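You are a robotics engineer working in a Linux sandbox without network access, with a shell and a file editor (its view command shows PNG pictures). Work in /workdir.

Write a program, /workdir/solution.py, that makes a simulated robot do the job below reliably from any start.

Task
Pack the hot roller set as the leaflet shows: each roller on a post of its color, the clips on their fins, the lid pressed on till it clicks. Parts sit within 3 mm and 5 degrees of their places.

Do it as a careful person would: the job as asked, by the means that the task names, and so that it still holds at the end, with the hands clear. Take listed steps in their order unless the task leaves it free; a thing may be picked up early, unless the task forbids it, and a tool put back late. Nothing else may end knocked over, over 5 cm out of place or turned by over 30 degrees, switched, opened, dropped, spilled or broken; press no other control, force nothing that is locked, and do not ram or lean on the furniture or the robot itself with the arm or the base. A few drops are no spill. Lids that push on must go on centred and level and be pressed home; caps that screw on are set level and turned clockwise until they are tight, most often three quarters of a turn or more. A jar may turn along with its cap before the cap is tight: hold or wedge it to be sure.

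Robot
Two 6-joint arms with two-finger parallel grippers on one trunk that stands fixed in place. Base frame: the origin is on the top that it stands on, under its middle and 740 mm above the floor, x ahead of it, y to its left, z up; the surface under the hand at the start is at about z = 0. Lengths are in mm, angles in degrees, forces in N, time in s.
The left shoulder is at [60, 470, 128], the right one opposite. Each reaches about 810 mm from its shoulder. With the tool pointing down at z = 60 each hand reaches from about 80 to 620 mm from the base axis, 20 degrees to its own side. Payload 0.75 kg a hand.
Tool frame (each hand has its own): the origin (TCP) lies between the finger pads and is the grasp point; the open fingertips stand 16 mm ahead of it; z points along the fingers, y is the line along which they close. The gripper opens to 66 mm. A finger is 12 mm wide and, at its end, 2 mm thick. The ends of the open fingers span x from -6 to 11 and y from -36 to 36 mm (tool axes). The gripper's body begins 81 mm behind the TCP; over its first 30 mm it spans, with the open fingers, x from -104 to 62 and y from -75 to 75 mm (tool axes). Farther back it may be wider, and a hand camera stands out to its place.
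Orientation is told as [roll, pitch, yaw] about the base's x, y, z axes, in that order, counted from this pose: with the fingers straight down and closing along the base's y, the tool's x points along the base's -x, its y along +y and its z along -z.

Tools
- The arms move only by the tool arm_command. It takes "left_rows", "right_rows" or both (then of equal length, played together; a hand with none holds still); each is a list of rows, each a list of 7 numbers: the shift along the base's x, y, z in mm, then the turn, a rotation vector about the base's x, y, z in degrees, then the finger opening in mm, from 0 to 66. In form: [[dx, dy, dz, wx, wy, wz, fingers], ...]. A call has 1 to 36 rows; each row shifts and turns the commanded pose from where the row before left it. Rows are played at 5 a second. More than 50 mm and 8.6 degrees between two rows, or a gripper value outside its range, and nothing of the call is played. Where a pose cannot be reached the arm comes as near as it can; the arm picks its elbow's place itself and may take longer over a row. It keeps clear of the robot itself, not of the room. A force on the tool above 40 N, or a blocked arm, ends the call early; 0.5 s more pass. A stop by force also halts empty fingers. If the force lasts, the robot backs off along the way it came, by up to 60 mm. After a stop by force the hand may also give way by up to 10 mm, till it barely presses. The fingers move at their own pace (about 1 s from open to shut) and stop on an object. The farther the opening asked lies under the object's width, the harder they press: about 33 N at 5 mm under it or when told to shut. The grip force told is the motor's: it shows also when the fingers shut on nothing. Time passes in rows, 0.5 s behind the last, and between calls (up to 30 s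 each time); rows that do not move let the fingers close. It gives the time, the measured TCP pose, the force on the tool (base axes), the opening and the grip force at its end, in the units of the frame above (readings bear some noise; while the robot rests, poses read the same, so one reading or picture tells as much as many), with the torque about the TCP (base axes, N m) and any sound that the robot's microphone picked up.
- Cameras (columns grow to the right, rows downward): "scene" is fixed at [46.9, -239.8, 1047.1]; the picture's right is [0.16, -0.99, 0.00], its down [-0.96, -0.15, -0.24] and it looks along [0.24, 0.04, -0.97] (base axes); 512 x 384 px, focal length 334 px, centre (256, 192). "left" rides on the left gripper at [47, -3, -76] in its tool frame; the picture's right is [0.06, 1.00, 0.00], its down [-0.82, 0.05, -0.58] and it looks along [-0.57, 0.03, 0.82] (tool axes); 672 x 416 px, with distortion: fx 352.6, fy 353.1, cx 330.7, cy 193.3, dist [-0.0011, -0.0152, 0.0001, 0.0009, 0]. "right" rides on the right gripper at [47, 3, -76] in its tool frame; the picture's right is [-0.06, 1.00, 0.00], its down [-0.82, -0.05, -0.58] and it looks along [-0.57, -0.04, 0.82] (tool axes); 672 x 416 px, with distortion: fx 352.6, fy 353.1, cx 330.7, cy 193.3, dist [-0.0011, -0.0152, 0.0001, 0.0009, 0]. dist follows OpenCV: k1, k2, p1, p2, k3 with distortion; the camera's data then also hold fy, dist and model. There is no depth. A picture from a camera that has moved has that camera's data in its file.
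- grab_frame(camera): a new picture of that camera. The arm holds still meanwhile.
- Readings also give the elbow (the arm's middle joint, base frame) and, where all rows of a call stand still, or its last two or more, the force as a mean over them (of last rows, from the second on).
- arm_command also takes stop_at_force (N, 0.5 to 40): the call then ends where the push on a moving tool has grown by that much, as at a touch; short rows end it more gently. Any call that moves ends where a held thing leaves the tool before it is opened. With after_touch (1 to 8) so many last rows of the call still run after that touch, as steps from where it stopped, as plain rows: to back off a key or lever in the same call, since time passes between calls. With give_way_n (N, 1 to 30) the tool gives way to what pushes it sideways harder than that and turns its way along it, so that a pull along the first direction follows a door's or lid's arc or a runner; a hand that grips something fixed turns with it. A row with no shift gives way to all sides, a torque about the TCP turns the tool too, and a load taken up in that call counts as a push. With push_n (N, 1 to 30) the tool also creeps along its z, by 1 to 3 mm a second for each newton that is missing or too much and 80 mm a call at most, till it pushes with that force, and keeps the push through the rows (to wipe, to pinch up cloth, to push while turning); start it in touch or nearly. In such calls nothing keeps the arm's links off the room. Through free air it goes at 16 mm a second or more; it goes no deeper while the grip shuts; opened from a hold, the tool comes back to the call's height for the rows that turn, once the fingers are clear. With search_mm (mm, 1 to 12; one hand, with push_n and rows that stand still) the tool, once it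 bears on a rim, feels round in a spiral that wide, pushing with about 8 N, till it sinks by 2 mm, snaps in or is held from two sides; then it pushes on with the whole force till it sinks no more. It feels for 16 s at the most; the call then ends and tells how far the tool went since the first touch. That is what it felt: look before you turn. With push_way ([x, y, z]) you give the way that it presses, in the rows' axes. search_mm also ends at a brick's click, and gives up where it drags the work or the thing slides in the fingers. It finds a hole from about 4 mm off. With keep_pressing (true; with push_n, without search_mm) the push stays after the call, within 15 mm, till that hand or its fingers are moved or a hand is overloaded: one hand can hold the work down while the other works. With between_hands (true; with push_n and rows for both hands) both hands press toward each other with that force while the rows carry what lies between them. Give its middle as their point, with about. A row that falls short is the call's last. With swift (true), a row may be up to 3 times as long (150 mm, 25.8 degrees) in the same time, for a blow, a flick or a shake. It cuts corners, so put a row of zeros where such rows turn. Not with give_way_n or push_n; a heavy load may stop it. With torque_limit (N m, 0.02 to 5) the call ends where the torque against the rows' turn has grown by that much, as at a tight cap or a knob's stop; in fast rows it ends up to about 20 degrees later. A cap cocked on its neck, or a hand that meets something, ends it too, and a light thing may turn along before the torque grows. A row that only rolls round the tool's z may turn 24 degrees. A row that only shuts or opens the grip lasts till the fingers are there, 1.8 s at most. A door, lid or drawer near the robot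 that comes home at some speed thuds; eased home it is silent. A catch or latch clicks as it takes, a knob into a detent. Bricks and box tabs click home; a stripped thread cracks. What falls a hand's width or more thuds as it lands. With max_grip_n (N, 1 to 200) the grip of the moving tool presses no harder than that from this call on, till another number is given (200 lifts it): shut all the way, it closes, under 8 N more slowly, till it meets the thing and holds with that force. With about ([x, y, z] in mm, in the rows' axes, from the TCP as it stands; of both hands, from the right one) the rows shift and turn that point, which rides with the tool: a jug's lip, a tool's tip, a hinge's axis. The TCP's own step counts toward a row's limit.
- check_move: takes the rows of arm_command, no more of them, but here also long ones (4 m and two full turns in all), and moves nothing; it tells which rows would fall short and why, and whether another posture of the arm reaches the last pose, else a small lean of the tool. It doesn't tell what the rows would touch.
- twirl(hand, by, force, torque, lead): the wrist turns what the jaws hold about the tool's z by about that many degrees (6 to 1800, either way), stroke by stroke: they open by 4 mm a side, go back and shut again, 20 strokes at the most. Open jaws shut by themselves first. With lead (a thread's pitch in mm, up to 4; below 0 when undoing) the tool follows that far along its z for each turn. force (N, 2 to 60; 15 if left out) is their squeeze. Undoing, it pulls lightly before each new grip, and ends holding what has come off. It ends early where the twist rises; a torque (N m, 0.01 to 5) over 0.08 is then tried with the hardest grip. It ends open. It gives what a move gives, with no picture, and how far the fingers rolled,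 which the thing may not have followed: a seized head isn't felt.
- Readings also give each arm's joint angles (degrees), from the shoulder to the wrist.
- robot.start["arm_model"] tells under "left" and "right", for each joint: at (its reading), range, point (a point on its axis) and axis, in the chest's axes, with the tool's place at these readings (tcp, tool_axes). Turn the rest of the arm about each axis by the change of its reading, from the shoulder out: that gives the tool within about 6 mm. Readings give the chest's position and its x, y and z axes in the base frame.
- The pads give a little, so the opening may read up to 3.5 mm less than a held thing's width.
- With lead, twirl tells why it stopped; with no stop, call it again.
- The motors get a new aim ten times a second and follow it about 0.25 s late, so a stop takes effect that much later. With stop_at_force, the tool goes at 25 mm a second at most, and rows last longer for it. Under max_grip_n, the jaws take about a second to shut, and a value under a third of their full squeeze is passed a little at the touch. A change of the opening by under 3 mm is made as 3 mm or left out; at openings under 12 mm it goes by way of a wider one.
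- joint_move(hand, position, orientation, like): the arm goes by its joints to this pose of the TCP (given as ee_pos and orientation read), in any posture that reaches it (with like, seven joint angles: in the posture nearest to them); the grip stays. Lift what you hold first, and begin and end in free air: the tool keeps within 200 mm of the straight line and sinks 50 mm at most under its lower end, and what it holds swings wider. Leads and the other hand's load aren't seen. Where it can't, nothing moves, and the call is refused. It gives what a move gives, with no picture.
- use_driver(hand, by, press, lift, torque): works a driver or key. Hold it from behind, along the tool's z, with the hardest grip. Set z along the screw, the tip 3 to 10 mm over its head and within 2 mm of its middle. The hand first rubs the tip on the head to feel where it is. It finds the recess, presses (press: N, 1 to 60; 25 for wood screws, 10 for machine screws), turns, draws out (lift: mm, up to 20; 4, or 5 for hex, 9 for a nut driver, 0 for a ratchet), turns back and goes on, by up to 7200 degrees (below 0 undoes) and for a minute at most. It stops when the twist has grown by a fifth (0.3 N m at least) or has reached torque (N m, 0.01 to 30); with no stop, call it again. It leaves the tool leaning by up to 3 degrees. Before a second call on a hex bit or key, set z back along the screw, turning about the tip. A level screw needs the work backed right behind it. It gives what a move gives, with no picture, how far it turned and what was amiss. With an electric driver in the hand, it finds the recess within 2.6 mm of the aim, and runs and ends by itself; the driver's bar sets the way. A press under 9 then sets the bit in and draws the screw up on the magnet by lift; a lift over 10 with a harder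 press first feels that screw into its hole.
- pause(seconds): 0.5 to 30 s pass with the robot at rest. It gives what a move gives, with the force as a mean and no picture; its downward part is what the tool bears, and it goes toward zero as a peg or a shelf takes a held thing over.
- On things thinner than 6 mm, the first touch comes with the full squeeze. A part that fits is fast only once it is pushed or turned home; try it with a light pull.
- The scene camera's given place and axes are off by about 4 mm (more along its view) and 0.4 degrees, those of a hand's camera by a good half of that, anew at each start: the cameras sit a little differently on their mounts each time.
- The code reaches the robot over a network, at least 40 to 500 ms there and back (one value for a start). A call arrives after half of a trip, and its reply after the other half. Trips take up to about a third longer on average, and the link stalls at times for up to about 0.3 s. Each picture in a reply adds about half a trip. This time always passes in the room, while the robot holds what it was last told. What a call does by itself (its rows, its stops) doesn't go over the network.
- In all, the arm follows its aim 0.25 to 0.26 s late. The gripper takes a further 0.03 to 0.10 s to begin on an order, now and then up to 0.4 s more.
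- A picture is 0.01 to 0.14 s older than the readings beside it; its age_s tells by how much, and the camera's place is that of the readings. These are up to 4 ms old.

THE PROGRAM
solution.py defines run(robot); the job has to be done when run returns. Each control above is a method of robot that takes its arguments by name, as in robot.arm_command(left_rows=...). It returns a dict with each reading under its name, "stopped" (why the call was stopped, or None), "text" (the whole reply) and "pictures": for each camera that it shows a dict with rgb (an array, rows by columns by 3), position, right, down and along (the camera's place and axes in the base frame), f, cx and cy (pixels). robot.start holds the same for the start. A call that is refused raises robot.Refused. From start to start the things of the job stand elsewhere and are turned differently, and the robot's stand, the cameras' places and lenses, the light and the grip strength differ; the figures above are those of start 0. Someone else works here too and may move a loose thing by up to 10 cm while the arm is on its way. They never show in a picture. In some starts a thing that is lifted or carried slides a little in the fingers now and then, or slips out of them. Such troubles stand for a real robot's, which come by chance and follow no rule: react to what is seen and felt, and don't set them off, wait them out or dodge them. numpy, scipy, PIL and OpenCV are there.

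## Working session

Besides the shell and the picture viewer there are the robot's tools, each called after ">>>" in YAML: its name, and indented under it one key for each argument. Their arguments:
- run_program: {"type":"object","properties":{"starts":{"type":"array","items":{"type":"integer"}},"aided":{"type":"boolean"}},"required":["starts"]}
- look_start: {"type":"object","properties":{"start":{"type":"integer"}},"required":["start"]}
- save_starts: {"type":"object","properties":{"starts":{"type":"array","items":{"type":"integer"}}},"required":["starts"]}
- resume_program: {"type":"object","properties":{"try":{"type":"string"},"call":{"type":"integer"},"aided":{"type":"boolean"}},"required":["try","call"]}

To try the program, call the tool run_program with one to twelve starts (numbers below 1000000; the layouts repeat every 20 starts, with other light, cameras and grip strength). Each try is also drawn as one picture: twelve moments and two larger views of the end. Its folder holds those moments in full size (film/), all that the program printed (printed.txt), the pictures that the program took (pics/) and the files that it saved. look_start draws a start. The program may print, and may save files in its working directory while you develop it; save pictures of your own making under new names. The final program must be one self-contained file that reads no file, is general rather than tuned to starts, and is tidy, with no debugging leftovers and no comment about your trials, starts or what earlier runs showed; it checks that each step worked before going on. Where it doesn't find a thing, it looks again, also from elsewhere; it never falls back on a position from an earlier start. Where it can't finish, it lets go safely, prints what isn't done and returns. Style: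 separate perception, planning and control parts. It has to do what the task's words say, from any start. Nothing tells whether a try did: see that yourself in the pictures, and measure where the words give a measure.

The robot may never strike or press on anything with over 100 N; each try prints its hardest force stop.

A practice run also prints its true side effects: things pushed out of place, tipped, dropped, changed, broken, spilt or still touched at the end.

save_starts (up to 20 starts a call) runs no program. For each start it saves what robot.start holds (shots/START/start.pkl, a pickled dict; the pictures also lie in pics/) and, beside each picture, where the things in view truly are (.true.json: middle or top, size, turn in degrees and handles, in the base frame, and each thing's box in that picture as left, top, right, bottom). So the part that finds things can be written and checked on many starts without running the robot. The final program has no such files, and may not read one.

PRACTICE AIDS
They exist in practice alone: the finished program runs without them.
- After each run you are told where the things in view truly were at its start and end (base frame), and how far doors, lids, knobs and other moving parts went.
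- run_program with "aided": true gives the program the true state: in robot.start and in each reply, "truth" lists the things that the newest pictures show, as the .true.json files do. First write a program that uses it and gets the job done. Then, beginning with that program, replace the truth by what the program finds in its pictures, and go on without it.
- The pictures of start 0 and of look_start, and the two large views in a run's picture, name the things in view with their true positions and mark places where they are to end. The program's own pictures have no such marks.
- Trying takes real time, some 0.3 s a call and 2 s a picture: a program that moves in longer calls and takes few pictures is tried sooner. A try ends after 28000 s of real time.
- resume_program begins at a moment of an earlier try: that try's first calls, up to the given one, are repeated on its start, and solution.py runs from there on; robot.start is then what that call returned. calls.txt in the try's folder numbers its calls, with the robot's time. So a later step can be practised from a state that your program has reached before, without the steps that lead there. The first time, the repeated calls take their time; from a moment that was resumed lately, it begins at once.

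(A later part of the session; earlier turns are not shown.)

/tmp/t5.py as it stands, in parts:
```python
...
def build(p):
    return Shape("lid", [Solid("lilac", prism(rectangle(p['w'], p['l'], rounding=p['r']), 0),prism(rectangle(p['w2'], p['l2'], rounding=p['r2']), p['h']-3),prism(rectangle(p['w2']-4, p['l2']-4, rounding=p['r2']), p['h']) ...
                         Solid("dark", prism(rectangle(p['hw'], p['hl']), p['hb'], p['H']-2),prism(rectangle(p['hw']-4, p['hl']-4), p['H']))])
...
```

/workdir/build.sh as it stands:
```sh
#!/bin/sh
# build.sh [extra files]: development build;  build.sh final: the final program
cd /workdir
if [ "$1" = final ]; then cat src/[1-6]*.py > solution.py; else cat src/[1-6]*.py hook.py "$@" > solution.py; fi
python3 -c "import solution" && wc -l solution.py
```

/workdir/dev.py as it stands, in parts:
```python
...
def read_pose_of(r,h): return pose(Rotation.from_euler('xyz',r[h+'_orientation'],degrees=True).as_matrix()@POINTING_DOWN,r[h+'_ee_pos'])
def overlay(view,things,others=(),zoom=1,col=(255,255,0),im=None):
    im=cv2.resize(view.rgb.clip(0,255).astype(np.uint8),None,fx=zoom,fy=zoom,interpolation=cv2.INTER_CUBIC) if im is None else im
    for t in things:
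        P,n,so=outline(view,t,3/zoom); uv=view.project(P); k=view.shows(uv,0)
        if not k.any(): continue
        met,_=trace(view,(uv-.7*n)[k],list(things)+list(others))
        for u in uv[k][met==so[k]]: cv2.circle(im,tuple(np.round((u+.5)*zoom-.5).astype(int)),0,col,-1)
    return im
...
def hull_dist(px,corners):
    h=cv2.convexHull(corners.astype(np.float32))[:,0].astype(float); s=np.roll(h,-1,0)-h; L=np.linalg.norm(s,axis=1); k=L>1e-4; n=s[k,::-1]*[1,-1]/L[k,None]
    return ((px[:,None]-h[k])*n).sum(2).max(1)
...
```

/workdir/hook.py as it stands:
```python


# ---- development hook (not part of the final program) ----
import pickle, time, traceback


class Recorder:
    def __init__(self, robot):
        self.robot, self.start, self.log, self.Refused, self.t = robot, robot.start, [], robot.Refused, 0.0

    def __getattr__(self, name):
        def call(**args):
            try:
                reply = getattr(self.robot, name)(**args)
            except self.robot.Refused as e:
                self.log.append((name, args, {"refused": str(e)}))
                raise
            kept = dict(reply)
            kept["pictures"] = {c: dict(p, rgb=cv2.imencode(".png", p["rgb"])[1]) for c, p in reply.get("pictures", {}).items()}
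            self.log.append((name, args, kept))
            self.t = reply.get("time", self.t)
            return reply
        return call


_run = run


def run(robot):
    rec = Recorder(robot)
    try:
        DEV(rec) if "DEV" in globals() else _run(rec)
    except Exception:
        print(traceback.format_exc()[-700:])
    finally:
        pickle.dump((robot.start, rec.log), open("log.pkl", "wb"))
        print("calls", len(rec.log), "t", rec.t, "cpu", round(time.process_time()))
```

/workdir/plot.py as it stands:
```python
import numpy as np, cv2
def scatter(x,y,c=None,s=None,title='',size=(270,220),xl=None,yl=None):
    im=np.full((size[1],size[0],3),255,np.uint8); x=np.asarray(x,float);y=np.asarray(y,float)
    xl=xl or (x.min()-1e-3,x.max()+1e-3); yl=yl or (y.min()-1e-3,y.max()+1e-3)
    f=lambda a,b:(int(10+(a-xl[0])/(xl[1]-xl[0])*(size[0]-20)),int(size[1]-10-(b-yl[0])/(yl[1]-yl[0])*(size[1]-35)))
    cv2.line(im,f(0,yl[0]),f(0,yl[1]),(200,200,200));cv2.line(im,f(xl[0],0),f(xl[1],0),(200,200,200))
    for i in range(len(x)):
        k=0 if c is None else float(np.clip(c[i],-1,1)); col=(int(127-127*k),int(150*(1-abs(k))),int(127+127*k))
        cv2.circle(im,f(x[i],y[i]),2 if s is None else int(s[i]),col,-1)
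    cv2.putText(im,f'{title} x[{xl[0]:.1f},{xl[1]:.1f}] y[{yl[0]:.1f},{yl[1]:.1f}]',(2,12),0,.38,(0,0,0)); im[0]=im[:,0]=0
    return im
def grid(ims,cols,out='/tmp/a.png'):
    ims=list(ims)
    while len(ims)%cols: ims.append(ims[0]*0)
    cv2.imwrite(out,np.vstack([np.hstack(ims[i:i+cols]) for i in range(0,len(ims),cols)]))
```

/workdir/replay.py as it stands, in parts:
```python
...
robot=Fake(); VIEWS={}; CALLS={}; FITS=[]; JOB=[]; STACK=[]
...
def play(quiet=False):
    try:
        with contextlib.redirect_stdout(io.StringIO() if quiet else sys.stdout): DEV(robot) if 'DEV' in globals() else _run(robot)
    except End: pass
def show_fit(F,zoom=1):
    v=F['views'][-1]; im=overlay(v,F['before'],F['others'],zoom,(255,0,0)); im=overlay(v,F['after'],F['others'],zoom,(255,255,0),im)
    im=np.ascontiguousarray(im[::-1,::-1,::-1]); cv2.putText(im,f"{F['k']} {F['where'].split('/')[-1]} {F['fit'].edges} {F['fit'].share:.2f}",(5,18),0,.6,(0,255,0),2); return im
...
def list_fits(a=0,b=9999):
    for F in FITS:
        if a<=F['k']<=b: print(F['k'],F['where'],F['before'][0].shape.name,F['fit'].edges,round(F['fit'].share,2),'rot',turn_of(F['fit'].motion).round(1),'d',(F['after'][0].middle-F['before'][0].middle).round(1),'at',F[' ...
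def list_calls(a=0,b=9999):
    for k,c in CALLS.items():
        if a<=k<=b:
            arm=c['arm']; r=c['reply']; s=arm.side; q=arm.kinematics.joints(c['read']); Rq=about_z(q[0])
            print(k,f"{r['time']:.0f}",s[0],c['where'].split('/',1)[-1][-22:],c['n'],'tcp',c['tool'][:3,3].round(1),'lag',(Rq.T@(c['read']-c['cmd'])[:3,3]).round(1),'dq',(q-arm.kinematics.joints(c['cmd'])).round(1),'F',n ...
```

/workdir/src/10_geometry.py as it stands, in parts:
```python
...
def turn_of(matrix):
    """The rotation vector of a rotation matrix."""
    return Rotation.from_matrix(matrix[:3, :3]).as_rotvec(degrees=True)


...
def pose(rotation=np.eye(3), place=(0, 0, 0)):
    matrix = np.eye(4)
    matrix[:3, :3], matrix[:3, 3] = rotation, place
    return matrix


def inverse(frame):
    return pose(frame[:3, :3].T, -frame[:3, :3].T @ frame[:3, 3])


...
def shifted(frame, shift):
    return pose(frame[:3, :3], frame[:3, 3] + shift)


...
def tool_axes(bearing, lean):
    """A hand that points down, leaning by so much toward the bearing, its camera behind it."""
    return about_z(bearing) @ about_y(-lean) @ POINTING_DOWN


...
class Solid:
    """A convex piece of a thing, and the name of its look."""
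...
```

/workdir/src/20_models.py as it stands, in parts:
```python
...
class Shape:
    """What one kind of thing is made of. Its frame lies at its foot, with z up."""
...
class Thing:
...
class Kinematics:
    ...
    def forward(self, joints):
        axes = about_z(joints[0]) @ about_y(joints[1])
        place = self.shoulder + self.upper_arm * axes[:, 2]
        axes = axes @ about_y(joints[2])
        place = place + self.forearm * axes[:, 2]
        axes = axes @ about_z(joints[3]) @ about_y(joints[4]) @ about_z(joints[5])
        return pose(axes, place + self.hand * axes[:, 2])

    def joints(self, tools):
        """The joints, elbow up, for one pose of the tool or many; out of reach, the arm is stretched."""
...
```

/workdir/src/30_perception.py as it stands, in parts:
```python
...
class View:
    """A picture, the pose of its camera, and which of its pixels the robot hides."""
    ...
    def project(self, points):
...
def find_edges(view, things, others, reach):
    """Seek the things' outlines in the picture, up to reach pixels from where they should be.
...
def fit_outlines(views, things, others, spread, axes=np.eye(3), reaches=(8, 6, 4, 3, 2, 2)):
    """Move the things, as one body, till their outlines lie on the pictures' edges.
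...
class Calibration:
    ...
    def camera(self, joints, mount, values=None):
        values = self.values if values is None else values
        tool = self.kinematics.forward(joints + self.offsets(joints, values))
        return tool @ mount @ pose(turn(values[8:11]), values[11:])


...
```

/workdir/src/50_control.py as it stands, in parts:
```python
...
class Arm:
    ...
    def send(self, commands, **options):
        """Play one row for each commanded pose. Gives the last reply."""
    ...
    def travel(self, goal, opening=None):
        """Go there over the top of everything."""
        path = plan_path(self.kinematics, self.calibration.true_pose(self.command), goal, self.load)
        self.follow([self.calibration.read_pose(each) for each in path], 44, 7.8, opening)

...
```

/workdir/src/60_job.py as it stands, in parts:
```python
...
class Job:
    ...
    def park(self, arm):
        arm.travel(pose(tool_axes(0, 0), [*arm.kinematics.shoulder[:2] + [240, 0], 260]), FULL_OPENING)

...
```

View /tmp/a.png

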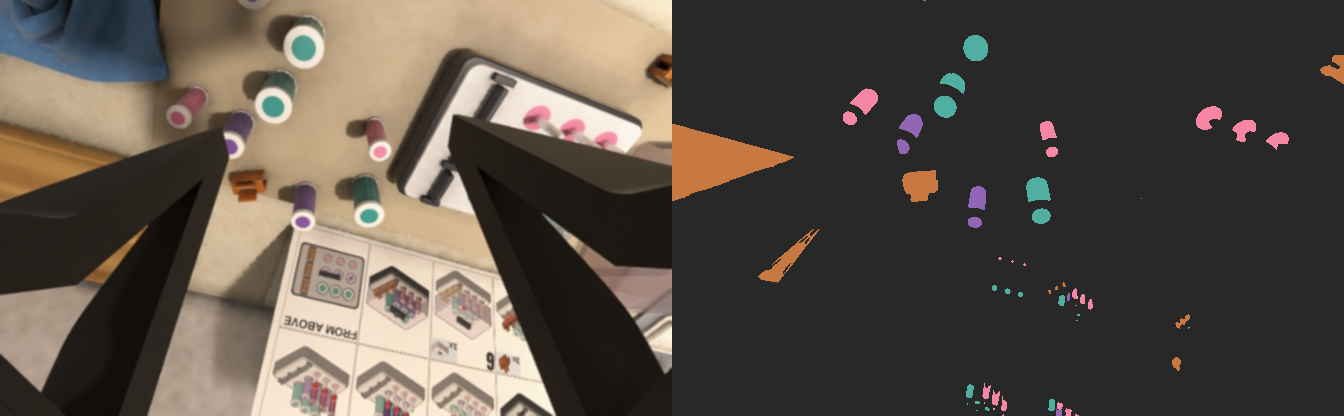

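```bash
cd /workdir && cat > /tmp/r.py <<'E'
RUN='007_start5'
exec(open('/workdir/replay.py').read()); play(); list_fits(30); list_calls(33,84); j=JOB[0]
print(j.scene.case.pose[:3,3],j.right.calibration.values)
F=[f for f in FITS if 'measure' in f['where']]
grid([cv2.resize(show_fit(f),None,fx=.77,fy=.77,interpolation=cv2.INTER_AREA) for f in F],3)
E
python3 /tmp/r.py
```

```text
34 inspect teal roller 121 0.77 rot [-0.3 -0.6  4.1] d [ 1.   0.4 -1.9] at [ 467.  -114.4   39.1]
36 inspect teal roller 180 0.66 rot [-0.1 -0.6 -2.6] d [ 1.4  2.4 -2.3] at [ 466.3 -114.6   38.7]
43 insert/measure_load teal roller 138 0.77 rot [-0.3  1.1 -0.2] d [-2.6 -3.2  3. ] at [332.  -32.4 164. ]
43 insert/measure_case case 184 0.97 rot [-0.   0.  -0.2] d [-0.3 -0.  -0.4] at [359.1  19.3  51.9]
47 insert/measure_load teal roller 147 0.78 rot [ 0.1 -0.3 -0.1] d [ 0.5  0.6 -0.3] at [405.6  91.2 135.3]
60 inspect pink roller 109 0.95 rot [ 0.3 -0.6  0.1] d [ 1.   0.7 -2.5] at [ 473.3 -199.8   38.5]
62 inspect pink roller 123 0.69 rot [ 0.  -0.5  0.5] d [ 2.6  2.  -6.3] at [ 474.9 -198.6   34.7]
69 insert/measure_load pink roller 59 0.46 rot [-16.1  11.7  -0.6] d [-3.8 -5.  -1.1] at [249.6  -9.4 189.1]
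69 insert/measure_case case 286 0.87 rot [ 0.   0.1 -0.2] d [ 0.1 -0.1 -0.6] at [359.6  19.2  51.7]
73 insert/measure_load pink roller 62 0.49 rot [-0.6  0.6  0.1] d [-0.2 -0.3 -0.2] at [311.4  90.7 138.1]
85 inspect clip 75 0.96 rot [ 1.3  0.1 -2.1] d [ 0.6  0.7 -0.6] at [ 291.3 -321.2   27.5]
87 inspect clip 134 0.98 rot [ 0.6 -0.4 -2.5] d [ 1.4  0.  -1.6] at [ 291.3 -320.8   26.5]
94 insert/measure_load clip 81 0.73 rot [ 2.1 -0.5  1.2] d [-3.2 -0.3  1.7] at [333.8 -52.7 175.9]
94 insert/measure_case case 368 0.9 rot [-0.1  0.   0.2] d [-0.3  0.1  0.3] at [359.1  19.4  52.7]
98 insert/measure_load clip 86 0.77 rot [-0.   0.3  0.8] d [-0.1  0.5  0.3] at [358.1 -50.3 101.3]
33 51 r look_at/travel 10 tcp [ 411.3 -164.2  175.9] lag [-5.4  0.2 -0.9] dq [-0.2 -0.6  1.   0.6  0.3 -0.6] F [-4 -2 -1] w 65.9  
35 54 r travel 7 tcp [ 454.4 -136.6  131.1] lag [ 0.3  1.2 -1.6] dq [-0.2  0.5 -0.4  1.   0.7 -0.9] F [2 1 0] w 65.9  
37 56 r go 4 tcp [ 462.7 -116.1  116.1] lag [-3.3  0.8  0.5] dq [-0.1 -0.3  0.3  0.5  0.8 -0.4] F [-2 -2  0] w 45.9  
38 57 r close_in 3 tcp [ 467.7 -114.4  104.1] lag [-1.5  0.2  3.9] dq [-0.4 -0.4 -0.   1.1  0.9 -1.3] F [1 1 1] w 45.9  
39 59 r close_in 4 tcp [ 466.4 -116.1   73.1] lag [-1.7 -1.   3.5] dq [-0.5 -0.4  0.2  1.4  0.8 -1.6] F [1 0 2] w 45.9  
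40 60 r close_in 2 tcp [ 466.1 -115.1   64.8] lag [-1.6 -1.3  2.7] dq [-0.5 -0.4  0.4  1.6  0.6 -1.7] F [ 1 -1  1] w 45.9  
41 61 r grip 2 tcp [ 466.  -115.1   64.4] lag [-1.7 -1.3  2.3] dq [-0.6 -0.4  0.4  1.7  0.6 -1.9] F [1 0 4] w 31.1  
42 64 r travel 9 tcp [335.3 -29.1 186.8] lag [  0.2   0.3 -18.8] dq [-0.2  1.5  0.9  1.1 -0.5 -0.9] F [3 4 1] w 30.7 foot [334.1 -30.  129.2] 
44 66 r go 7 tcp [405.8  89.2 185.2] lag [-2.8 -1.  -2.6] dq [-0.3 -1.3  2.8  1.  -1.7 -0.7] F [1 2 1] w 30.7 foot [403.4  86.8 130.3] 
45 67 r close_in 2 tcp [406.7  91.2 173.1] lag [-3.3 -1.5 -3.7] dq [-0.4 -1.   2.3  1.1 -1.  -1.1] F [-1 -1  0] w 30.7 foot [404.6  88.  118.3] 
46 68 r close_in 2 tcp [407.7  93.4 159.1] lag [-1.5 -1.6 -6.9] dq [-0.4 -0.1  1.4  1.2 -0.8 -1.1] F [1 3 1] w 30.7 foot [405.6  90.6 104.2] 
48 69 r close_in 1 tcp [406.8  92.3 153. ] lag [ -0.7  -1.2 -14.2] dq [-0.3  0.5  1.6  0.9 -1.1 -0.8] F [3 5 6] w 30.7 foot [405.1  89.8  97.8] 
49 70 r close_in 1 tcp [406.9  92.3 153.1] lag [  0.5  -1.3 -17.8] dq [-0.2  0.9  1.4  0.6 -1.3 -0.5] F [5 8 4] w 30.7 foot [405.3  90.   97.9] 
50 71 r close_in 1 tcp [406.7  92.1 153.2] lag [  1.3  -1.4 -19.2] dq [-0.2  1.3  1.   0.2 -1.1 -0.2] F [4 5 2] w 30.7 foot [405.1  89.8  98. ] 
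51 72 r close_in 4 tcp [405.8  91.  153. ] lag [ 0.7 -1.3 -4.6] dq [-0.3  0.1  0.7  0.9 -0.9 -0.9] F [3 4 8] w 30.7 foot [404.7  89.9  97.8] 
52 78 r press 5 tcp [403.9  88.3 107.9] lag [ -2.3  -2.6 -49.5] dq [ -0.7  -1.2  13.    3.3 -14.7  -3.1] F [-1 -2  1] w 30.7 foot [403.4  90.1  52.7] stopped in row 5 (right hand): it sank and bears again, or is held from two sides; the commanded pose is now the measured one
53 79 r close_in 3 tcp [404.5  89.5 113.3] lag [-2.6  0.5  7.8] dq [-0.1 -1.1  0.7  0.4  0.2 -0.1] F [ -8 -12   0] w 30.7 foot [402.7  87.7  58.1] 
55 80 r release/grip 2 tcp [405.6  90.  111.7] lag [-1.6 -0.2  6.2] dq [-0.1 -0.8  0.4  0.2  0.1 -0.1] F [-3 -5  0] w 43.7 foot [404.   88.1  56.5] 
56 82 r release/close_in 5 tcp [407.8  90.8 173.6] lag [ 0.3 -1.6  6.9] dq [-0.1  0.1 -1.4 -0.2  1.2  0.2] F [-4 -6 -2] w 43.7  
57 84 r look_at/travel 4 tcp [373.8  37.9 160.2] lag [  5.   -0.7 -12.5] dq [-0.1  2.4 -2.1 -0.1  0.8 -0.1] F [3 4 0] w 65.9  
59 87 r look_at/travel 9 tcp [ 415.8 -235.7  177.6] lag [3.2 1.6 0.7] dq [ 0.3  0.9 -1.4 -0.1  1.1  0.1] F [3 3 1] w 65.9  
61 90 r travel 6 tcp [ 454.5 -210.3  144.3] lag [ 1.   0.4 10. ] dq [ 0.1 -0.7 -1.  -0.3  1.3  0.1] F [2 1 1] w 65.9  
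63 92 r go 3 tcp [ 472.5 -198.9  130.1] lag [-2.3  1.1 12.3] dq [ 0.4 -1.5 -0.2 -0.9  1.1  1.2] F [-2 -1  0] w 32.6  
64 93 r close_in 4 tcp [ 478.3 -196.7  106.2] lag [ 1.6  0.7 15.8] dq [ 0.2 -1.5 -0.6 -0.6  0.8  0.5] F [0 0 1] w 32.6  
65 95 r close_in 4 tcp [ 473.1 -199.7   68.9] lag [-0.5  0.7 15.3] dq [ 0.2 -2.   0.1 -0.4  0.6  0.3] F [0 0 2] w 32.6  
66 96 r close_in 2 tcp [ 474.1 -199.    59.9] lag [-1.2  0.7 13.7] dq [ 0.1 -1.9  0.2  0.1  0.8 -0.4] F [-1 -1  2] w 32.6  
67 97 r grip 2 tcp [ 476.  -199.2   60.2] lag [ 0.2 -0.6 13.9] dq [ 0.1 -1.8  0.2 -1.1  0.2  1.1] F [0 0 2] w 19.2  
68 101 r travel 13 tcp [254.1  -3.9 215.7] lag [ 2.1  0.4 10.1] dq [ 0.3 -0.2 -1.4 -0.6  0.8  0.4] F [1 2 2] w 19.2 foot [254.3  -4.1 158.2] 
70 103 r go 6 tcp [307.8  87.6 203. ] lag [-0.7  0.7 10.5] dq [ 0.2 -0.8 -0.5 -0.5  0.6  0.3] F [-1  0  1] w 19.2 foot [309.6  90.  143.7] 
71 104 r close_in 3 tcp [307.9  89.2 181.3] lag [ 0.3  1.7 13.2] dq [ 0.3 -1.  -0.4 -1.   0.3  0.7] F [0 0 1] w 19.2 foot [309.6  91.5 122. ] 
72 105 r close_in 3 tcp [310.4  88.6 166.1] lag [ 1.6  0.4 12.7] dq [ 0.1 -0.8 -0.7 -0.6  0.3  0.4] F [0 0 1] w 19.2 foot [311.5  90.6 106.8] 
74 106 r close_in 1 tcp [310.5  86.  157.4] lag [ 1.  -2.1  5.8] dq [-0.2 -0.3 -0.5  0.4  0.2 -0.7] F [0 2 2] w 19.2 foot [311.4  87.3  97.9] 
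75 107 r close_in 1 tcp [308.7  87.7 158.7] lag [ 0.9 -2.4  3.7] dq [-0.1 -0.1 -0.4 -0.4  0.3  0.2] F [1 2 1] w 19.2 foot [310.1  89.4  99.2] 
76 109 r close_in 4 tcp [307.5  88.2 152.8] lag [ 0.8 -1.3 13.6] dq [ 0.1 -0.9 -0.7 -1.   0.8  0.9] F [0 1 1] w 19.2 foot [309.3  90.7  93.3] 
77 116 r press 5 tcp [301.7 101.3 106.2] lag [ 11.1   6.5 -32.9] dq [  1.2   3.8   3.4 -29.9  -9.2  29. ] F [0 1 3] w 19.2 foot [306.4 106.9  47.1] stopped in row 5 (right hand): it sank and bears again, or is held from two sides; the commanded pose is now the measured one
78 118 r close_in 3 tcp [296.8  95.  110.7] lag [ 2.6 13.3  1. ] dq [ 1.1  0.1  0.   0.4 -1.1 -0.6] F [-1  8  4] w 19.2 foot [298.1  97.7  51.3] 
80 119 r release/grip 2 tcp [306.6  88.8 109.5] lag [ 0.2  2.1 -0.3] dq [ 0.1  0.1 -0.1  1.4  0.1 -1.1] F [ 1  1 -1] w 29.2 foot [307.5  90.8  50. ] 
81 121 r release/close_in 6 tcp [309.3  87.8 151.4] lag [  0.2  -0.8 -21.7] dq [ 0.   2.   0.  -0.3  0.4  0.9] F [-1  0 -2] w 29.2  
82 123 r look_at/travel 7 tcp [285.5  38.1 184.4] lag [-0.6  1.2  6.5] dq [ 0.1 -0.4 -0.5  0.1  0.5  0.7] F [-3 -5 -2] w 65.9  
84 128 r look_at/travel 12 tcp [ 234.2 -355.4  177.2] lag [ 1.7  2.5 13.3] dq [ 0.4 -0.2 -2.4  0.3  2.3  0.7] F [2 0 1] w 65.9  
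[359.46  19.29  50.85] [ 0.58  0.8  -0.08 -2.69 -0.04  1.01 -0.33 -0.2  -0.36 -0.01 -0.02  1.24  2.75  2.13]
```

View /tmp/a.png

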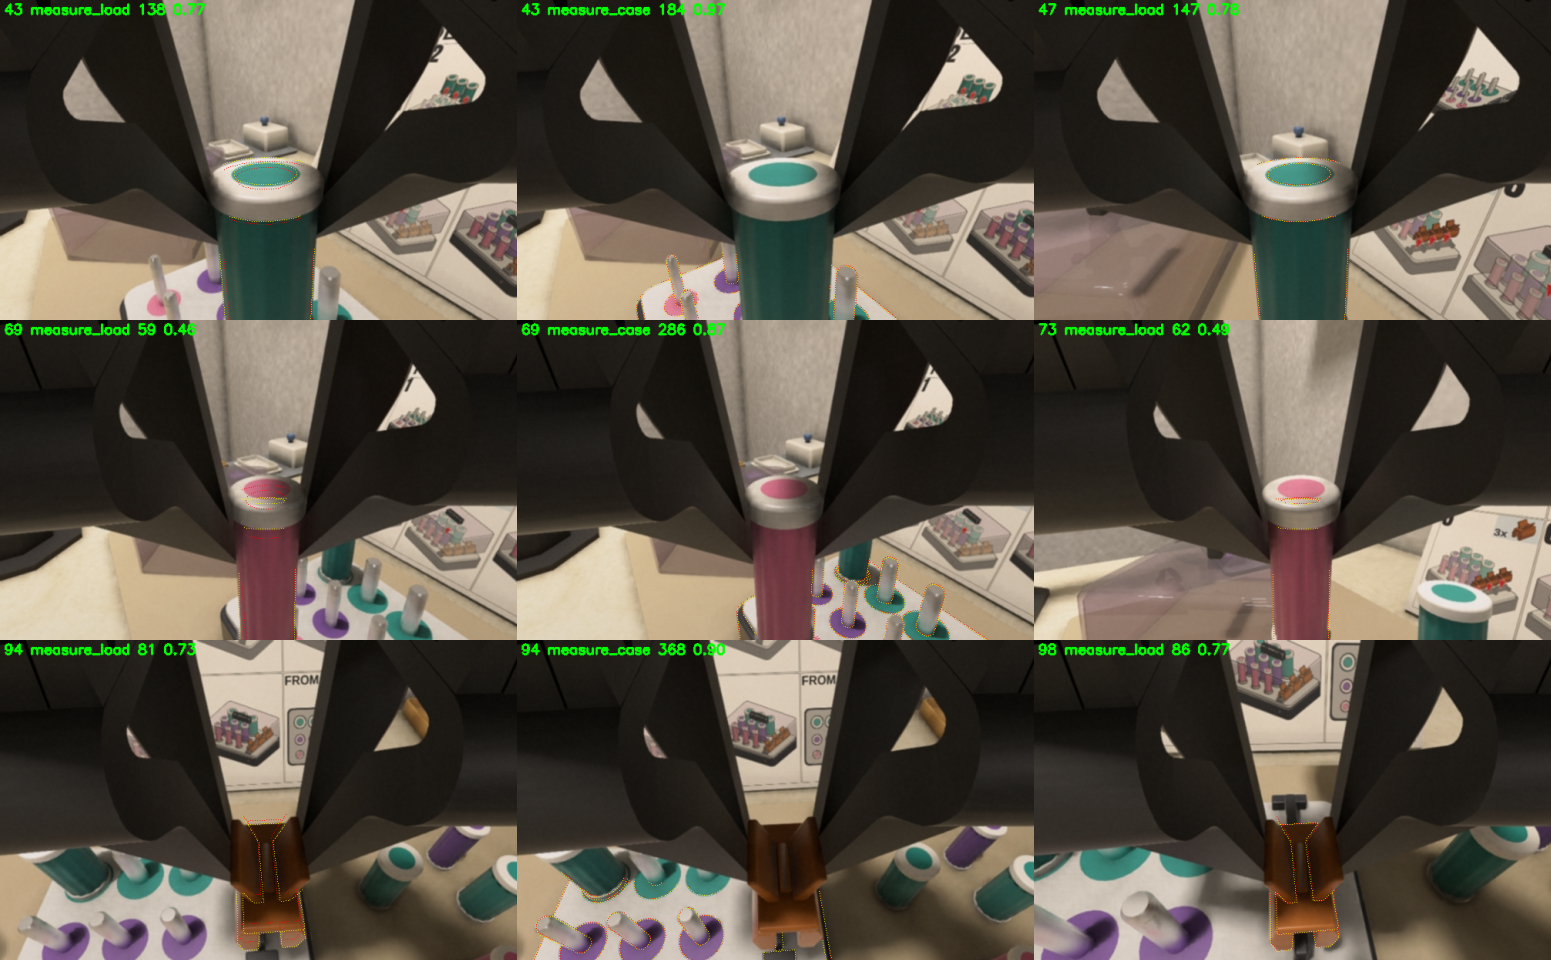

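```bash
cd /workdir && cat > /tmp/r.py <<'E'
RUN='007_start2'
exec(open('/workdir/replay.py').read()); play(); j=JOB[0]
F=[f for f in FITS if 'measure_load' in f['where']]
for f in F: print(f['k'],f['where'],f['fit'].edges,round(f['fit'].share,2),turn_of(f['fit'].motion).round(1),[c['reply'][c['arm'].side+'_width'] for k,c in CALLS.items() if k==f['k']-1])
grid([cv2.resize(show_fit(f),None,fx=.58,fy=.58,interpolation=cv2.INTER_AREA) for f in F[:8]],4)
list_calls(153,161)
E
python3 /tmp/r.py
cat > /tmp/dev2.py <<'E'

def DEV(robot):
    job = Job(robot); job.park(job.left); arm = job.right; K = arm.kinematics
    for radius, lean in ((620, 30), (450, 10)):
        tool = pose(tool_axes(50, lean), [60 + radius * np.cos(np.radians(50)), -470 + radius * np.sin(np.radians(50)), 215])
        arm.travel(tool); q0 = K.joints(arm.command); q = q0.copy()
        sign = np.array([1, 1, -1, 1, 1, 1])
        for step, count in ((0.5, 8), (0, 2), (-0.5, 16), (0, 2), (0.25, 20), (0, 2), (-2, 2), (2, 2), (0, 2)):
            for _ in range(count):
                q = q + step * sign
                arm.send([K.forward(q)] * (1 if step else 10))
    print(robot.check_move(right_rows=[[-400, -300, -150, 0, 0, 0, 66]]))
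E
./build.sh /tmp/dev2.py
```

```text
teal roller 1: the teal roller is no longer in the hand
teal roller 1: the teal roller is no longer in the hand
43 set_down/measure_load 150 0.56 [-0.1 -1.4 -0.3] [31.3]
61 insert/measure_load 0 0.0 [0. 0. 0.] [31.0]
75 set_down/measure_load 151 0.56 [-0.1 -0.6 -0.2] [31.5]
93 insert/measure_load 0 0.0 [0. 0. 0.] [31.9]
107 set_down/measure_load 145 0.55 [-0.3 -0.6 -0.3] [30.8]
124 insert/measure_load 126 0.76 [-0.7  1.2  0.4] [19.6]
128 insert/measure_load 110 0.65 [-0.6  0.4 -0. ] [19.6]
148 insert/measure_load 93 0.64 [-1.4 -0.3 -0.3] [20.2]
152 insert/measure_load 98 0.73 [3.7 0.1 2.6] [20.2]
153 269 r close_in 3 tcp [357.6  -2.5 128.7] lag [-0.3 -0.1  9. ] dq [ 0.5  0.2 -1.8 -1.5  2.1  0. ] F [-3 -6 -1] w 20.2 foot [353.4  -2.3  97.3] 
154 271 r close_in 3 tcp [357.8   0.5 106.8] lag [-0.4 -0.7  9.3] dq [ 0.6  0.2 -2.  -1.8  2.4  0.2] F [-3 -7 -2] w 20.2 foot [352.9  -0.5  75.6] 
155 272 r close_in 1 tcp [357.    1.8 106.2] lag [ 0.3  0.1 11. ] dq [ 0.6  0.4 -2.7 -1.6  2.9  0. ] F [-1 -2  1] w 20.2 foot [352.   1.  75.] 
156 274 r close_in 5 tcp [358.4   3.8 103.3] lag [ 3.4  0.4 25.8] dq [ 0.6 -0.6 -3.5 -1.5  3.3 -0.5] F [ 0  2 18] w 20.2 foot [353.8   3.5  72. ] 
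157 282 r press 5 tcp [356.2  -0.9  86.8] lag [-1.7  0.6  9.5] dq [ 0.8 -2.7  3.5 -2.4 -2.8  1.3] F [-2 -3  4] w 19.9 foot [352.2  -0.6  55.5] stopped in row 5 (right hand): it sank and bears again, or is held from two sides; the commanded pose is now the measured one
158 284 r close_in 2 tcp [356.7   0.4  87.8] lag [-0.7  0.4  4.4] dq [-0.  -1.   1.1  0.1 -0.8  0. ] F [-3 -6  0] w 19.9 foot [351.8  -0.1  56.6] 
160 286 r release/grip 2 tcp [356.9   0.6  87.9] lag [-0.4  0.3  4.5] dq [-0.  -1.   0.9  0.1 -0.8 -0. ] F [-3 -5 -1] w 30.0 foot [352.    0.1  56.7] 
161 288 r release/close_in 6 tcp [357.5   2.2 158.5] lag [1.3 0.5 5. ] dq [ 0.  -0.2 -0.5  0.1  0.  -0.1] F [-4 -7 -2] w 30.0  
1421 solution.py
```

>>> run_program:
  starts: [1,5]

```text
start 1: the program ran to its end; ended at 125 s after 116 calls; force stops 0; side effects: none; picture: runs/008_start1/film.png
truly, at the start (base frame, mm): large hot roller middle [460.0, -163.0, 41.0], turned -84.0 degrees; large hot roller middle [372.0, -293.0, 41.0], turned 81.0 degrees; large hot roller middle [315.0, -281.0, 41.0], turned -102.0 degrees; medium hot roller middle [425.0, -324.0, 42.0], turned -142.0 degrees; medium hot roller middle [287.0, -331.0, 42.0], turned 176.0 degrees; medium hot roller middle [492.0, -230.0, 41.0], turned -109.0 degrees; small hot roller middle [411.0, -374.0, 42.0], turned 155.0 degrees; small hot roller middle [218.0, -324.0, 42.0], turned 91.0 degrees; small hot roller middle [383.0, -183.0, 41.0], turned -58.0 degrees; roller clip middle [226.0, 83.0, 28.0], turned -7.0 degrees; roller clip middle [200.0, -184.0, 28.0], turned 113.0 degrees; roller clip middle [495.0, -300.0, 28.0], turned -155.0 degrees; roller case lid middle [375.0, 229.0, 59.0], turned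 18.0 degrees; hot roller case middle [358.0, -30.0, 52.0], turned -90.0 degrees; roller board middle [358.0, -30.0, 5.0], turned -90.0 degrees; hot roller leaflet middle [643.0, -20.0, 133.0], turned -91.0 degrees
truly, at the end (base frame, mm): large hot roller middle [460.0, -163.0, 41.0], turned -84.0 degrees; large hot roller middle [372.0, -293.0, 41.0], turned 81.0 degrees; large hot roller middle [315.0, -281.0, 41.0], turned -102.0 degrees; medium hot roller middle [425.0, -324.0, 42.0], turned -142.0 degrees; medium hot roller middle [287.0, -331.0, 42.0], turned 176.0 degrees; medium hot roller middle [492.0, -230.0, 41.0], turned -109.0 degrees; small hot roller middle [411.0, -374.0, 42.0], turned 155.0 degrees; small hot roller middle [218.0, -324.0, 42.0], turned 91.0 degrees; small hot roller middle [383.0, -183.0, 41.0], turned -58.0 degrees; roller clip middle [226.0, 83.0, 28.0], turned -7.0 degrees; roller clip middle [200.0, -184.0, 28.0], turned 113.0 degrees; roller clip middle [495.0, -300.0, 28.0], turned -155.0 degrees; roller case lid middle [375.0, 229.0, 59.0], turned 18.0 degrees; hot roller case middle [358.0, -30.0, 52.0], turned -90.0 degrees; roller board middle [358.0, -30.0, 5.0], turned -90.0 degrees; lavender guest soap middle [417.0, 430.0, 19.0], turned -86.0 degrees
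{'stopped': None, 'text': "right hand would fall short: row 1 (row 1: the arm would meet the robot's body; short by 138.0 mm and 0.0 degrees; no clear posture reaches the last pose from here)", 'right hand would fall short': "row 1 (row 1: the arm would meet the robot's body; short by 138.0 mm and 0.0 degrees; no clear posture reaches the last pose from here)", 'pictures': {}}
calls 116 t 124.9 cpu 1

start 5: the program ran to its end; ended at 136 s after 116 calls; force stops 0; side effects: none; picture: runs/008_start5/film.png
truly, at the start (base frame, mm): large hot roller middle [464.0, -113.0, 41.0], turned -42.0 degrees; large hot roller middle [373.0, -252.0, 42.0], turned -91.0 degrees; large hot roller middle [393.0, -164.0, 42.0], turned -94.0 degrees; medium hot roller middle [496.0, -252.0, 42.0], turned 64.0 degrees; medium hot roller middle [424.0, -243.0, 42.0], turned 179.0 degrees; medium hot roller middle [405.0, -331.0, 42.0], turned 86.0 degrees; small hot roller middle [361.0, -325.0, 42.0], turned 44.0 degrees; small hot roller middle [470.0, -198.0, 42.0], turned 168.0 degrees; small hot roller middle [314.0, -206.0, 42.0], turned 139.0 degrees; roller clip middle [112.0, -164.0, 19.0], turned 66.0 degrees; roller clip middle [231.0, -195.0, 29.0], turned 37.0 degrees; roller clip middle [290.0, -319.0, 29.0], turned -107.0 degrees; roller case lid middle [352.0, 303.0, 59.0], turned -128.0 degrees; hot roller case middle [358.0, 20.0, 53.0], turned -90.0 degrees; roller board middle [358.0, 20.0, 5.0], turned -90.0 degrees; blue guest towel middle [348.0, -502.0, 22.0], its own corners [[424.0, -600.0, 3.0], [329.0, -537.0, 3.0], [217.0, -539.0, 35.0], [402.0, -355.0, 13.0]], 30% lying open
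truly, at the end (base frame, mm): large hot roller middle [464.0, -113.0, 41.0], turned -42.0 degrees; large hot roller middle [393.0, -164.0, 42.0], turned -94.0 degrees; medium hot roller middle [496.0, -252.0, 42.0], turned 64.0 degrees; medium hot roller middle [424.0, -243.0, 42.0], turned 179.0 degrees; small hot roller middle [470.0, -198.0, 42.0], turned 168.0 degrees; small hot roller middle [314.0, -206.0, 42.0], turned 139.0 degrees; roller clip middle [112.0, -164.0, 19.0], turned 66.0 degrees; roller clip middle [231.0, -195.0, 29.0], turned 37.0 degrees; roller case lid middle [352.0, 303.0, 59.0], turned -128.0 degrees; hot roller case middle [358.0, 20.0, 53.0], turned -90.0 degrees; roller board middle [358.0, 20.0, 5.0], turned -90.0 degrees; lavender guest soap middle [417.0, 480.0, 19.0], turned -86.0 degrees; bamboo drain grid middle [450.0, 578.0, 19.0], turned -2.0 degrees; lavender guest soap middle [483.0, 480.0, 19.0], turned -93.0 degrees; hot roller leaflet middle [641.0, 9.0, 133.0], turned -89.0 degrees; soap board middle [563.0, 530.0, 4.0], turned -90.0 degrees
{'stopped': None, 'text': "right hand would fall short: row 1 (row 1: the arm would meet the robot's body; short by 139.0 mm and 0.0 degrees; no clear posture reaches the last pose from here)", 'right hand would fall short': "row 1 (row 1: the arm would meet the robot's body; short by 139.0 mm and 0.0 degrees; no clear posture reaches the last pose from here)", 'pictures': {}}
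calls 116 t 136.1 cpu 1
```

View /tmp/a.png

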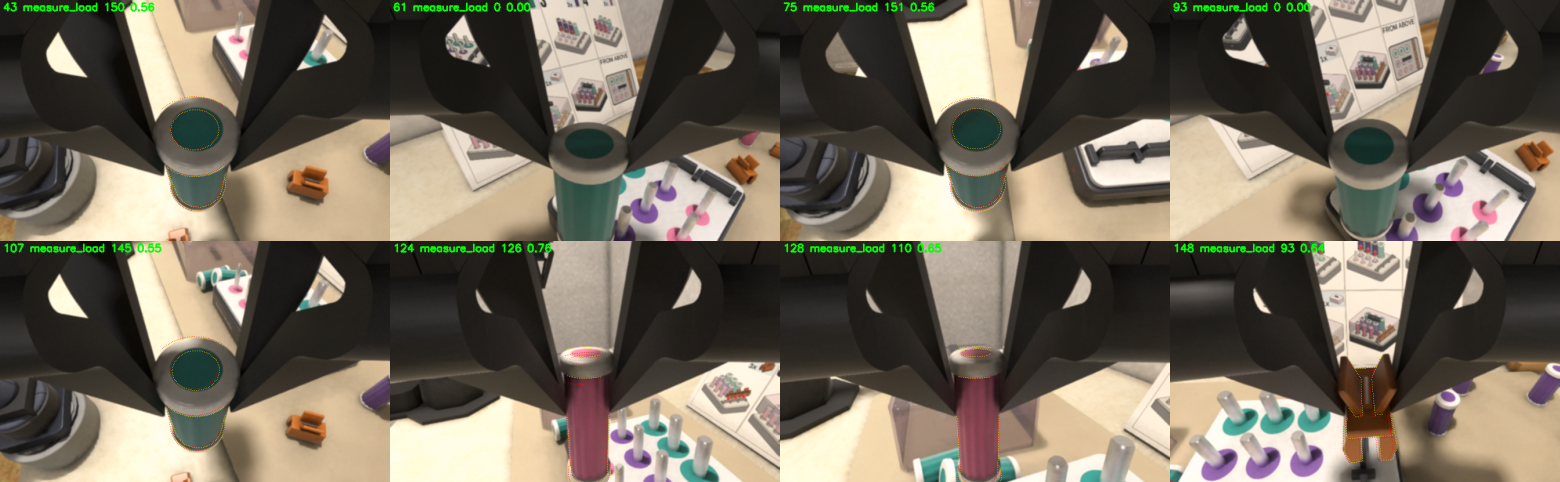

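```bash
cd /workdir && cat > /tmp/r.py <<'E'
ims=[]
for RUN in('008_start1','008_start5'):
    exec(open('/workdir/replay.py').read()); play(True)
    C=list(CALLS.values())
    for seg in(C[2:58],C[59:]):
        K=seg[0]['arm'].kinematics
        qc=np.array([K.joints(c['cmd']) for c in seg]); qr=np.array([K.joints(c['read']) for c in seg]); print(qc[0].round())
        for j in range(6):
            im=np.full((200,255,3),255,np.uint8); f=lambda k,v:(int(5+k*4.4),int(100-v*16))
            for g in range(-6,7): cv2.line(im,f(0,g),f(57,g),(225,225,225) if g else (150,150,150))
            for q,col in((qc,(200,120,0)),(qr,(0,0,220))):
                cv2.polylines(im,[np.array([f(k,v-qc[0,j]) for k,v in enumerate(q[:,j])])],False,col,1,cv2.LINE_AA)
            cv2.polylines(im,[np.array([f(k,v) for k,v in enumerate(qr[:,j]-qc[:,j])])],False,(0,150,0),1,cv2.LINE_AA)
            cv2.putText(im,f'{RUN[-1]} j{j}',(3,12),0,.45,(0,0,0)); im[0]=im[:,0]=0; ims.append(im)
grid(ims,6)
E
python3 /tmp/r.py
```

```text
[50. 48. 32.  1. 71.  0.]
[50. 23. 67.  1. 81.  0.]
[51. 48. 32.  0. 71.  1.]
[50. 23. 67.  0. 81.  1.]
```

View /tmp/a.png

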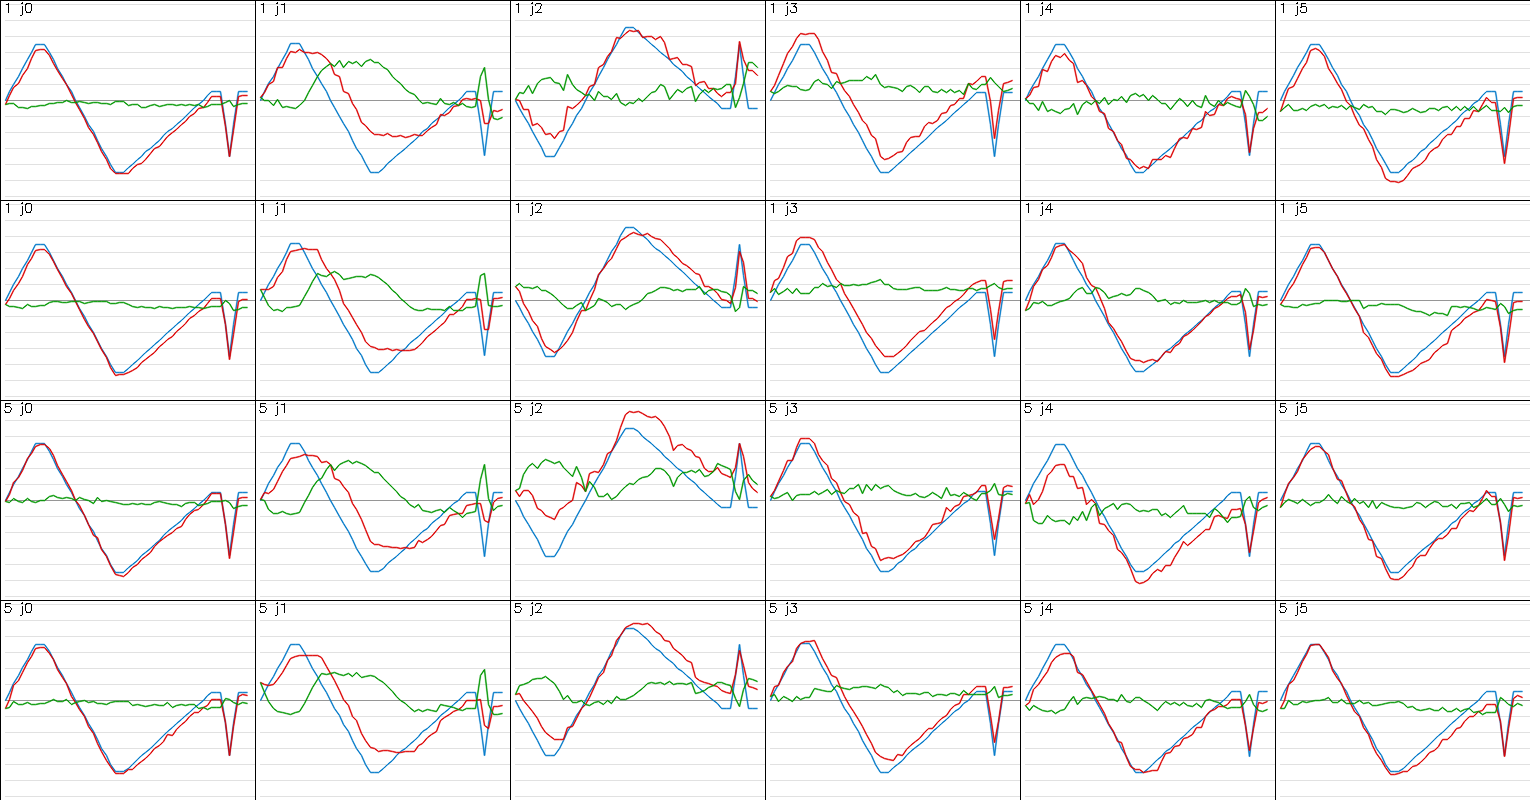

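```bash
cd /workdir
cat > /tmp/f1.py <<'E'
exec(open('/workdir/dev.py').read())
vs=[]
for n in range(20):
    st=pickle.load(open(f'/workdir/shots/{n}/start.pkl','rb'))
    for h in('left','right'):
        v=View(st['pictures'][h]); v.camera=inverse(read_pose_of(st,h))@v.camera; v.w=st[h+'_width']; v.n=n; v.h=h; vs.append(v)
print(np.mean([v.place for v in vs[::2]],0),np.std([v.place for v in vs[::2]],0),{v.w for v in vs})
def tip(p,w):
    return [Solid('dark',[(x,s*(w/2+y),z) for z,b,f,g,t in((p['z'],p['b0'],p['f0'],p['g0'],2),(-22,p['b1'],p['f1'],p['g1'],p['t1'])) for x in(b,f) for y in(g,t)]) for s in(-1,1)]
def rest(w): return Thing(Shape('r','dark',[Solid('dark',[(x,s*(w/2+y),z) for z,b,f,t in((-14,-12,24,18),(-72,-26,34,30)) for x in(b,f) for y in(-1,t)]) for s in(-1,1)]),np.eye(4))
p=dict(z=16.,b0=-1.,f0=10.5,g0=0.,b1=-7.,f1=19.,g1=.3,t1=14.)
C0=[v.camera.copy() for v in vs]
for it in range(4):
    obs=[];D=[]
    for v,C in zip(vs,C0):
        t=Thing(Shape('t','dark',tip(p,v.w)),np.eye(4))
        v.hidden[:]=False; v.hidden[250:]=True; v.hidden[:,:100]=True; v.hidden[:,570:]=True
        f=fit_outlines([v],[t],[],[.2,.2,.2,3,3,3],reaches=(20,14,10,6,4,3,2) if it==0 else (4,3,2)); v.camera=inverse(f.motion)@v.camera; v.f=f
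        D.append(v.place-C[:3,3])
    D=np.array(D); good=np.array([v.f.share>.55 for v in vs]); print(it,'shift mean',D[good].mean(0),'sd',D[good].std(0),'share',np.round(sorted(v.f.share for v in vs),2)[::5])
    for v in vs:
        v.camera=shifted(v.camera,-D[good].mean(0)*[1,0,1])
    m=D[good].mean(0); p['z']-=m[2]
    for k in('b0','f0','b1','f1'): p[k]-=m[0]
    for v in vs:
        t=Thing(Shape('t','dark',tip(p,v.w)),np.eye(4)); P,n,off=find_edges(v,[t],[],6 if it<2 else 3); k=~np.isnan(off); obs.append((v.project(P[k])+n[k]*off[k,None],P[k,1]>0))
    keys=list(p)
    def res(x):
        q=dict(zip(keys,x)); S=tip(q,66.)
        return np.r_[np.concatenate([hull_dist(o[s==k],v.project(S[k].points)) for v,(o,s),g in zip(vs,obs,good) if g for k in(0,1)]),(x-list(p.values()))/.7]
    s=least_squares(res,np.array(list(p.values())),lambda x:np.column_stack([(res(x+.05*e)-res(x))/.05 for e in np.eye(8)]),loss='cauchy',f_scale=.6,max_nfev=5)
    p=dict(zip(keys,s.x)); print({k:round(float(a),2) for k,a in p.items()},np.median(abs(s.fun)))
ims=[]
for v in vs[:40:5]:
    im=overlay(v,[Thing(Shape('t','dark',tip(p,v.w)),np.eye(4))]); ims.append(im[70:270,80:590,::-1].copy())
grid(ims[:6],3)
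E
python3 /tmp/f1.py
cat > /tmp/r.py <<'E'
import pickle
for run,ks in(('007_start2',(157,)),('007_start5',(52,103,104))):
    st,log=pickle.load(open(f'/workdir/runs/{run}/log.pkl','rb'))
    for k in ks[:1]: print(log[k-1][2]['text'][:900]); print([x for x in log[k-1][2]])
    print({x for n,a,r in log for x in r}-set(log[0][2]))
E
python3 /tmp/r.py
```

```text
[ 47.11  -2.85 -76.56] [0.47 0.42 0.19] {65.9, 66.0, 66.1}
0 shift mean [ 1.51 -0.38  1.79] sd [1.93 1.22 2.25] share [0.37 0.66 0.68 0.73 0.74 0.76 0.79 0.81]
{'z': 14.2, 'b0': -2.31, 'f0': 8.64, 'g0': 0.07, 'b1': -8.45, 'f1': 16.99, 'g1': 0.42, 't1': 13.89} 0.6231938669981005
1 shift mean [ 0.13 -0.38 -0.39] sd [1.91 1.18 2.22] share [0.33 0.61 0.67 0.7  0.73 0.76 0.79 0.83]
{'z': 14.18, 'b0': -0.98, 'f0': 8.65, 'g0': -0.51, 'b1': -8.97, 'f1': 17.05, 'g1': 0.52, 't1': 13.79} 0.18327289440727101
2 shift mean [ 0.09 -0.37  0.09] sd [1.88 1.15 2.25] share [0.37 0.71 0.76 0.8  0.83 0.86 0.89 0.93]
{'z': 14.22, 'b0': -1.11, 'f0': 8.56, 'g0': -0.48, 'b1': -9.36, 'f1': 16.93, 'g1': 0.7, 't1': 13.8} 0.14209095008193362
3 shift mean [-0.04 -0.37 -0.03] sd [1.86 1.12 2.26] share [0.36 0.73 0.75 0.8  0.83 0.86 0.88 0.93]
{'z': 14.41, 'b0': -1.12, 'f0': 8.56, 'g0': -0.44, 'b1': -9.62, 'f1': 17.0, 'g1': 0.85, 't1': 13.78} 0.13454315524466764
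time: 282.4
left_ee_pos: [303.8, 479.7, 264.2]
left_orientation: [2.7, -0.7, -2.7]
left_ft_force: [-0.6, 0.2, -0.8]
left_mean force: [0.06, -0.18, 0.06]
left_moment: [0.01, 0.0, 0.01]
left_width: 66.0
left_grasp_force: 0.0
left_joint angles: [-0.1, -21.9, 0.0, 105.2, -2.7, 96.0, -3.1]
left_elbow: [2.8, 470.0, 429.0]
right_ee_pos: [357.5, 6.4, 82.5]
right_orientation: [0.6, -17.3, -2.1]
right_ft_force: [-1.8, -2.6, 3.9]
right_mean force: [0.02, 1.92, 9.81]
right_moment: [0.05, 0.08, 0.04]
right_width: 19.9
right_grasp_force: 28.2
right_joint angles: [63.4, 39.5, 0.0, 59.8, -16.1, 73.4, 69.0]
right_elbow: [166.0, -258.0, 321.9]
right joints allow a turn about the tool's z of: [100.0, -240.0]
the right tool went since the first touch: [-2.1, -4.6, -16.7]
chest position: [0.0, 0.1, 128.0]
chest axes: [[1.0, 0.0, 0.0001], [0.0, 1.0, 0.0], [-0.0001, 0.0, 1.0]]
stopped in row 5 (right hand): it
['stopped', 'text', 'time', 'left_ee_pos', 'left_orientation', 'left_ft_force', 'left_mean force', 'left_moment', 'left_width', 'left_grasp_force', 'left_joint angles', 'left_elbow', 'right_ee_pos', 'right_orientation', 'right_ft_force', 'right_mean force', 'right_moment', 'right_width', 'right_grasp_force', 'right_joint angles', 'right_elbow', "right joints allow a turn about the tool's z of", 'the right tool went since the first touch', 'chest position', 'chest axes', 'stopped in row 5 (right hand)', 'pictures']
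{'taken', "left joints allow a turn about the tool's z of", 'right_mean force', 'left_mean force', 'the right tool went since the first touch', 'stopped in row 5 (right hand)', 'heard'}
time: 77.5
left_ee_pos: [299.9, 472.7, 266.1]
left_orientation: [-1.1, 0.3, -0.3]
left_ft_force: [0.4, 0.0, 0.5]
left_mean force: [0.29, 0.03, -0.04]
left_moment: [-0.02, 0.03, -0.02]
left_width: 65.9
left_grasp_force: 0.0
left_joint angles: [-1.5, -21.9, 0.0, 104.8, 1.1, 97.5, -1.7]
left_elbow: [3.2, 468.1, 429.0]
right_ee_pos: [404.2, 87.2, 110.9]
right_orientation: [3.2, -39.9, 58.3]
right_ft_force: [-1.3, -1.7, 1.2]
right_mean force: [2.89, 3.54, 5.52]
right_moment: [0.03, -0.13, -0.01]
right_width: 30.7
right_grasp_force: 32.2
right_joint angles: [57.1, 38.6, 0.0, 63.3, 6.4, 38.5, -6.0]
right_elbow: [186.9, -274.0, 326.1]
right joints allow a turn about the tool's z of: [180.0, -170.0]
the right tool went since the first touch: [-1.6, -2.9, -45.1]
chest position: [-0.0, -0.0, 128.0]
chest axes: [[1.0, 0.0, 0.0], [0.0, 1.0, 0.0], [0.0, 0.0, 1.0]]
stopped in row 5 (right hand): it san
['stopped', 'text', 'time', 'left_ee_pos', 'left_orientation', 'left_ft_force', 'left_mean force', 'left_moment', 'left_width', 'left_grasp_force', 'left_joint angles', 'left_elbow', 'right_ee_pos', 'right_orientation', 'right_ft_force', 'right_mean force', 'right_moment', 'right_width', 'right_grasp_force', 'right_joint angles', 'right_elbow', "right joints allow a turn about the tool's z of", 'the right tool went since the first touch', 'chest position', 'chest axes', 'stopped in row 5 (right hand)', 'pictures']
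{'taken', "left joints allow a turn about the tool's z of", 'right_mean force', 'left_mean force', 'the right tool went since the first touch', 'stopped in row 5 (right hand)'}
```

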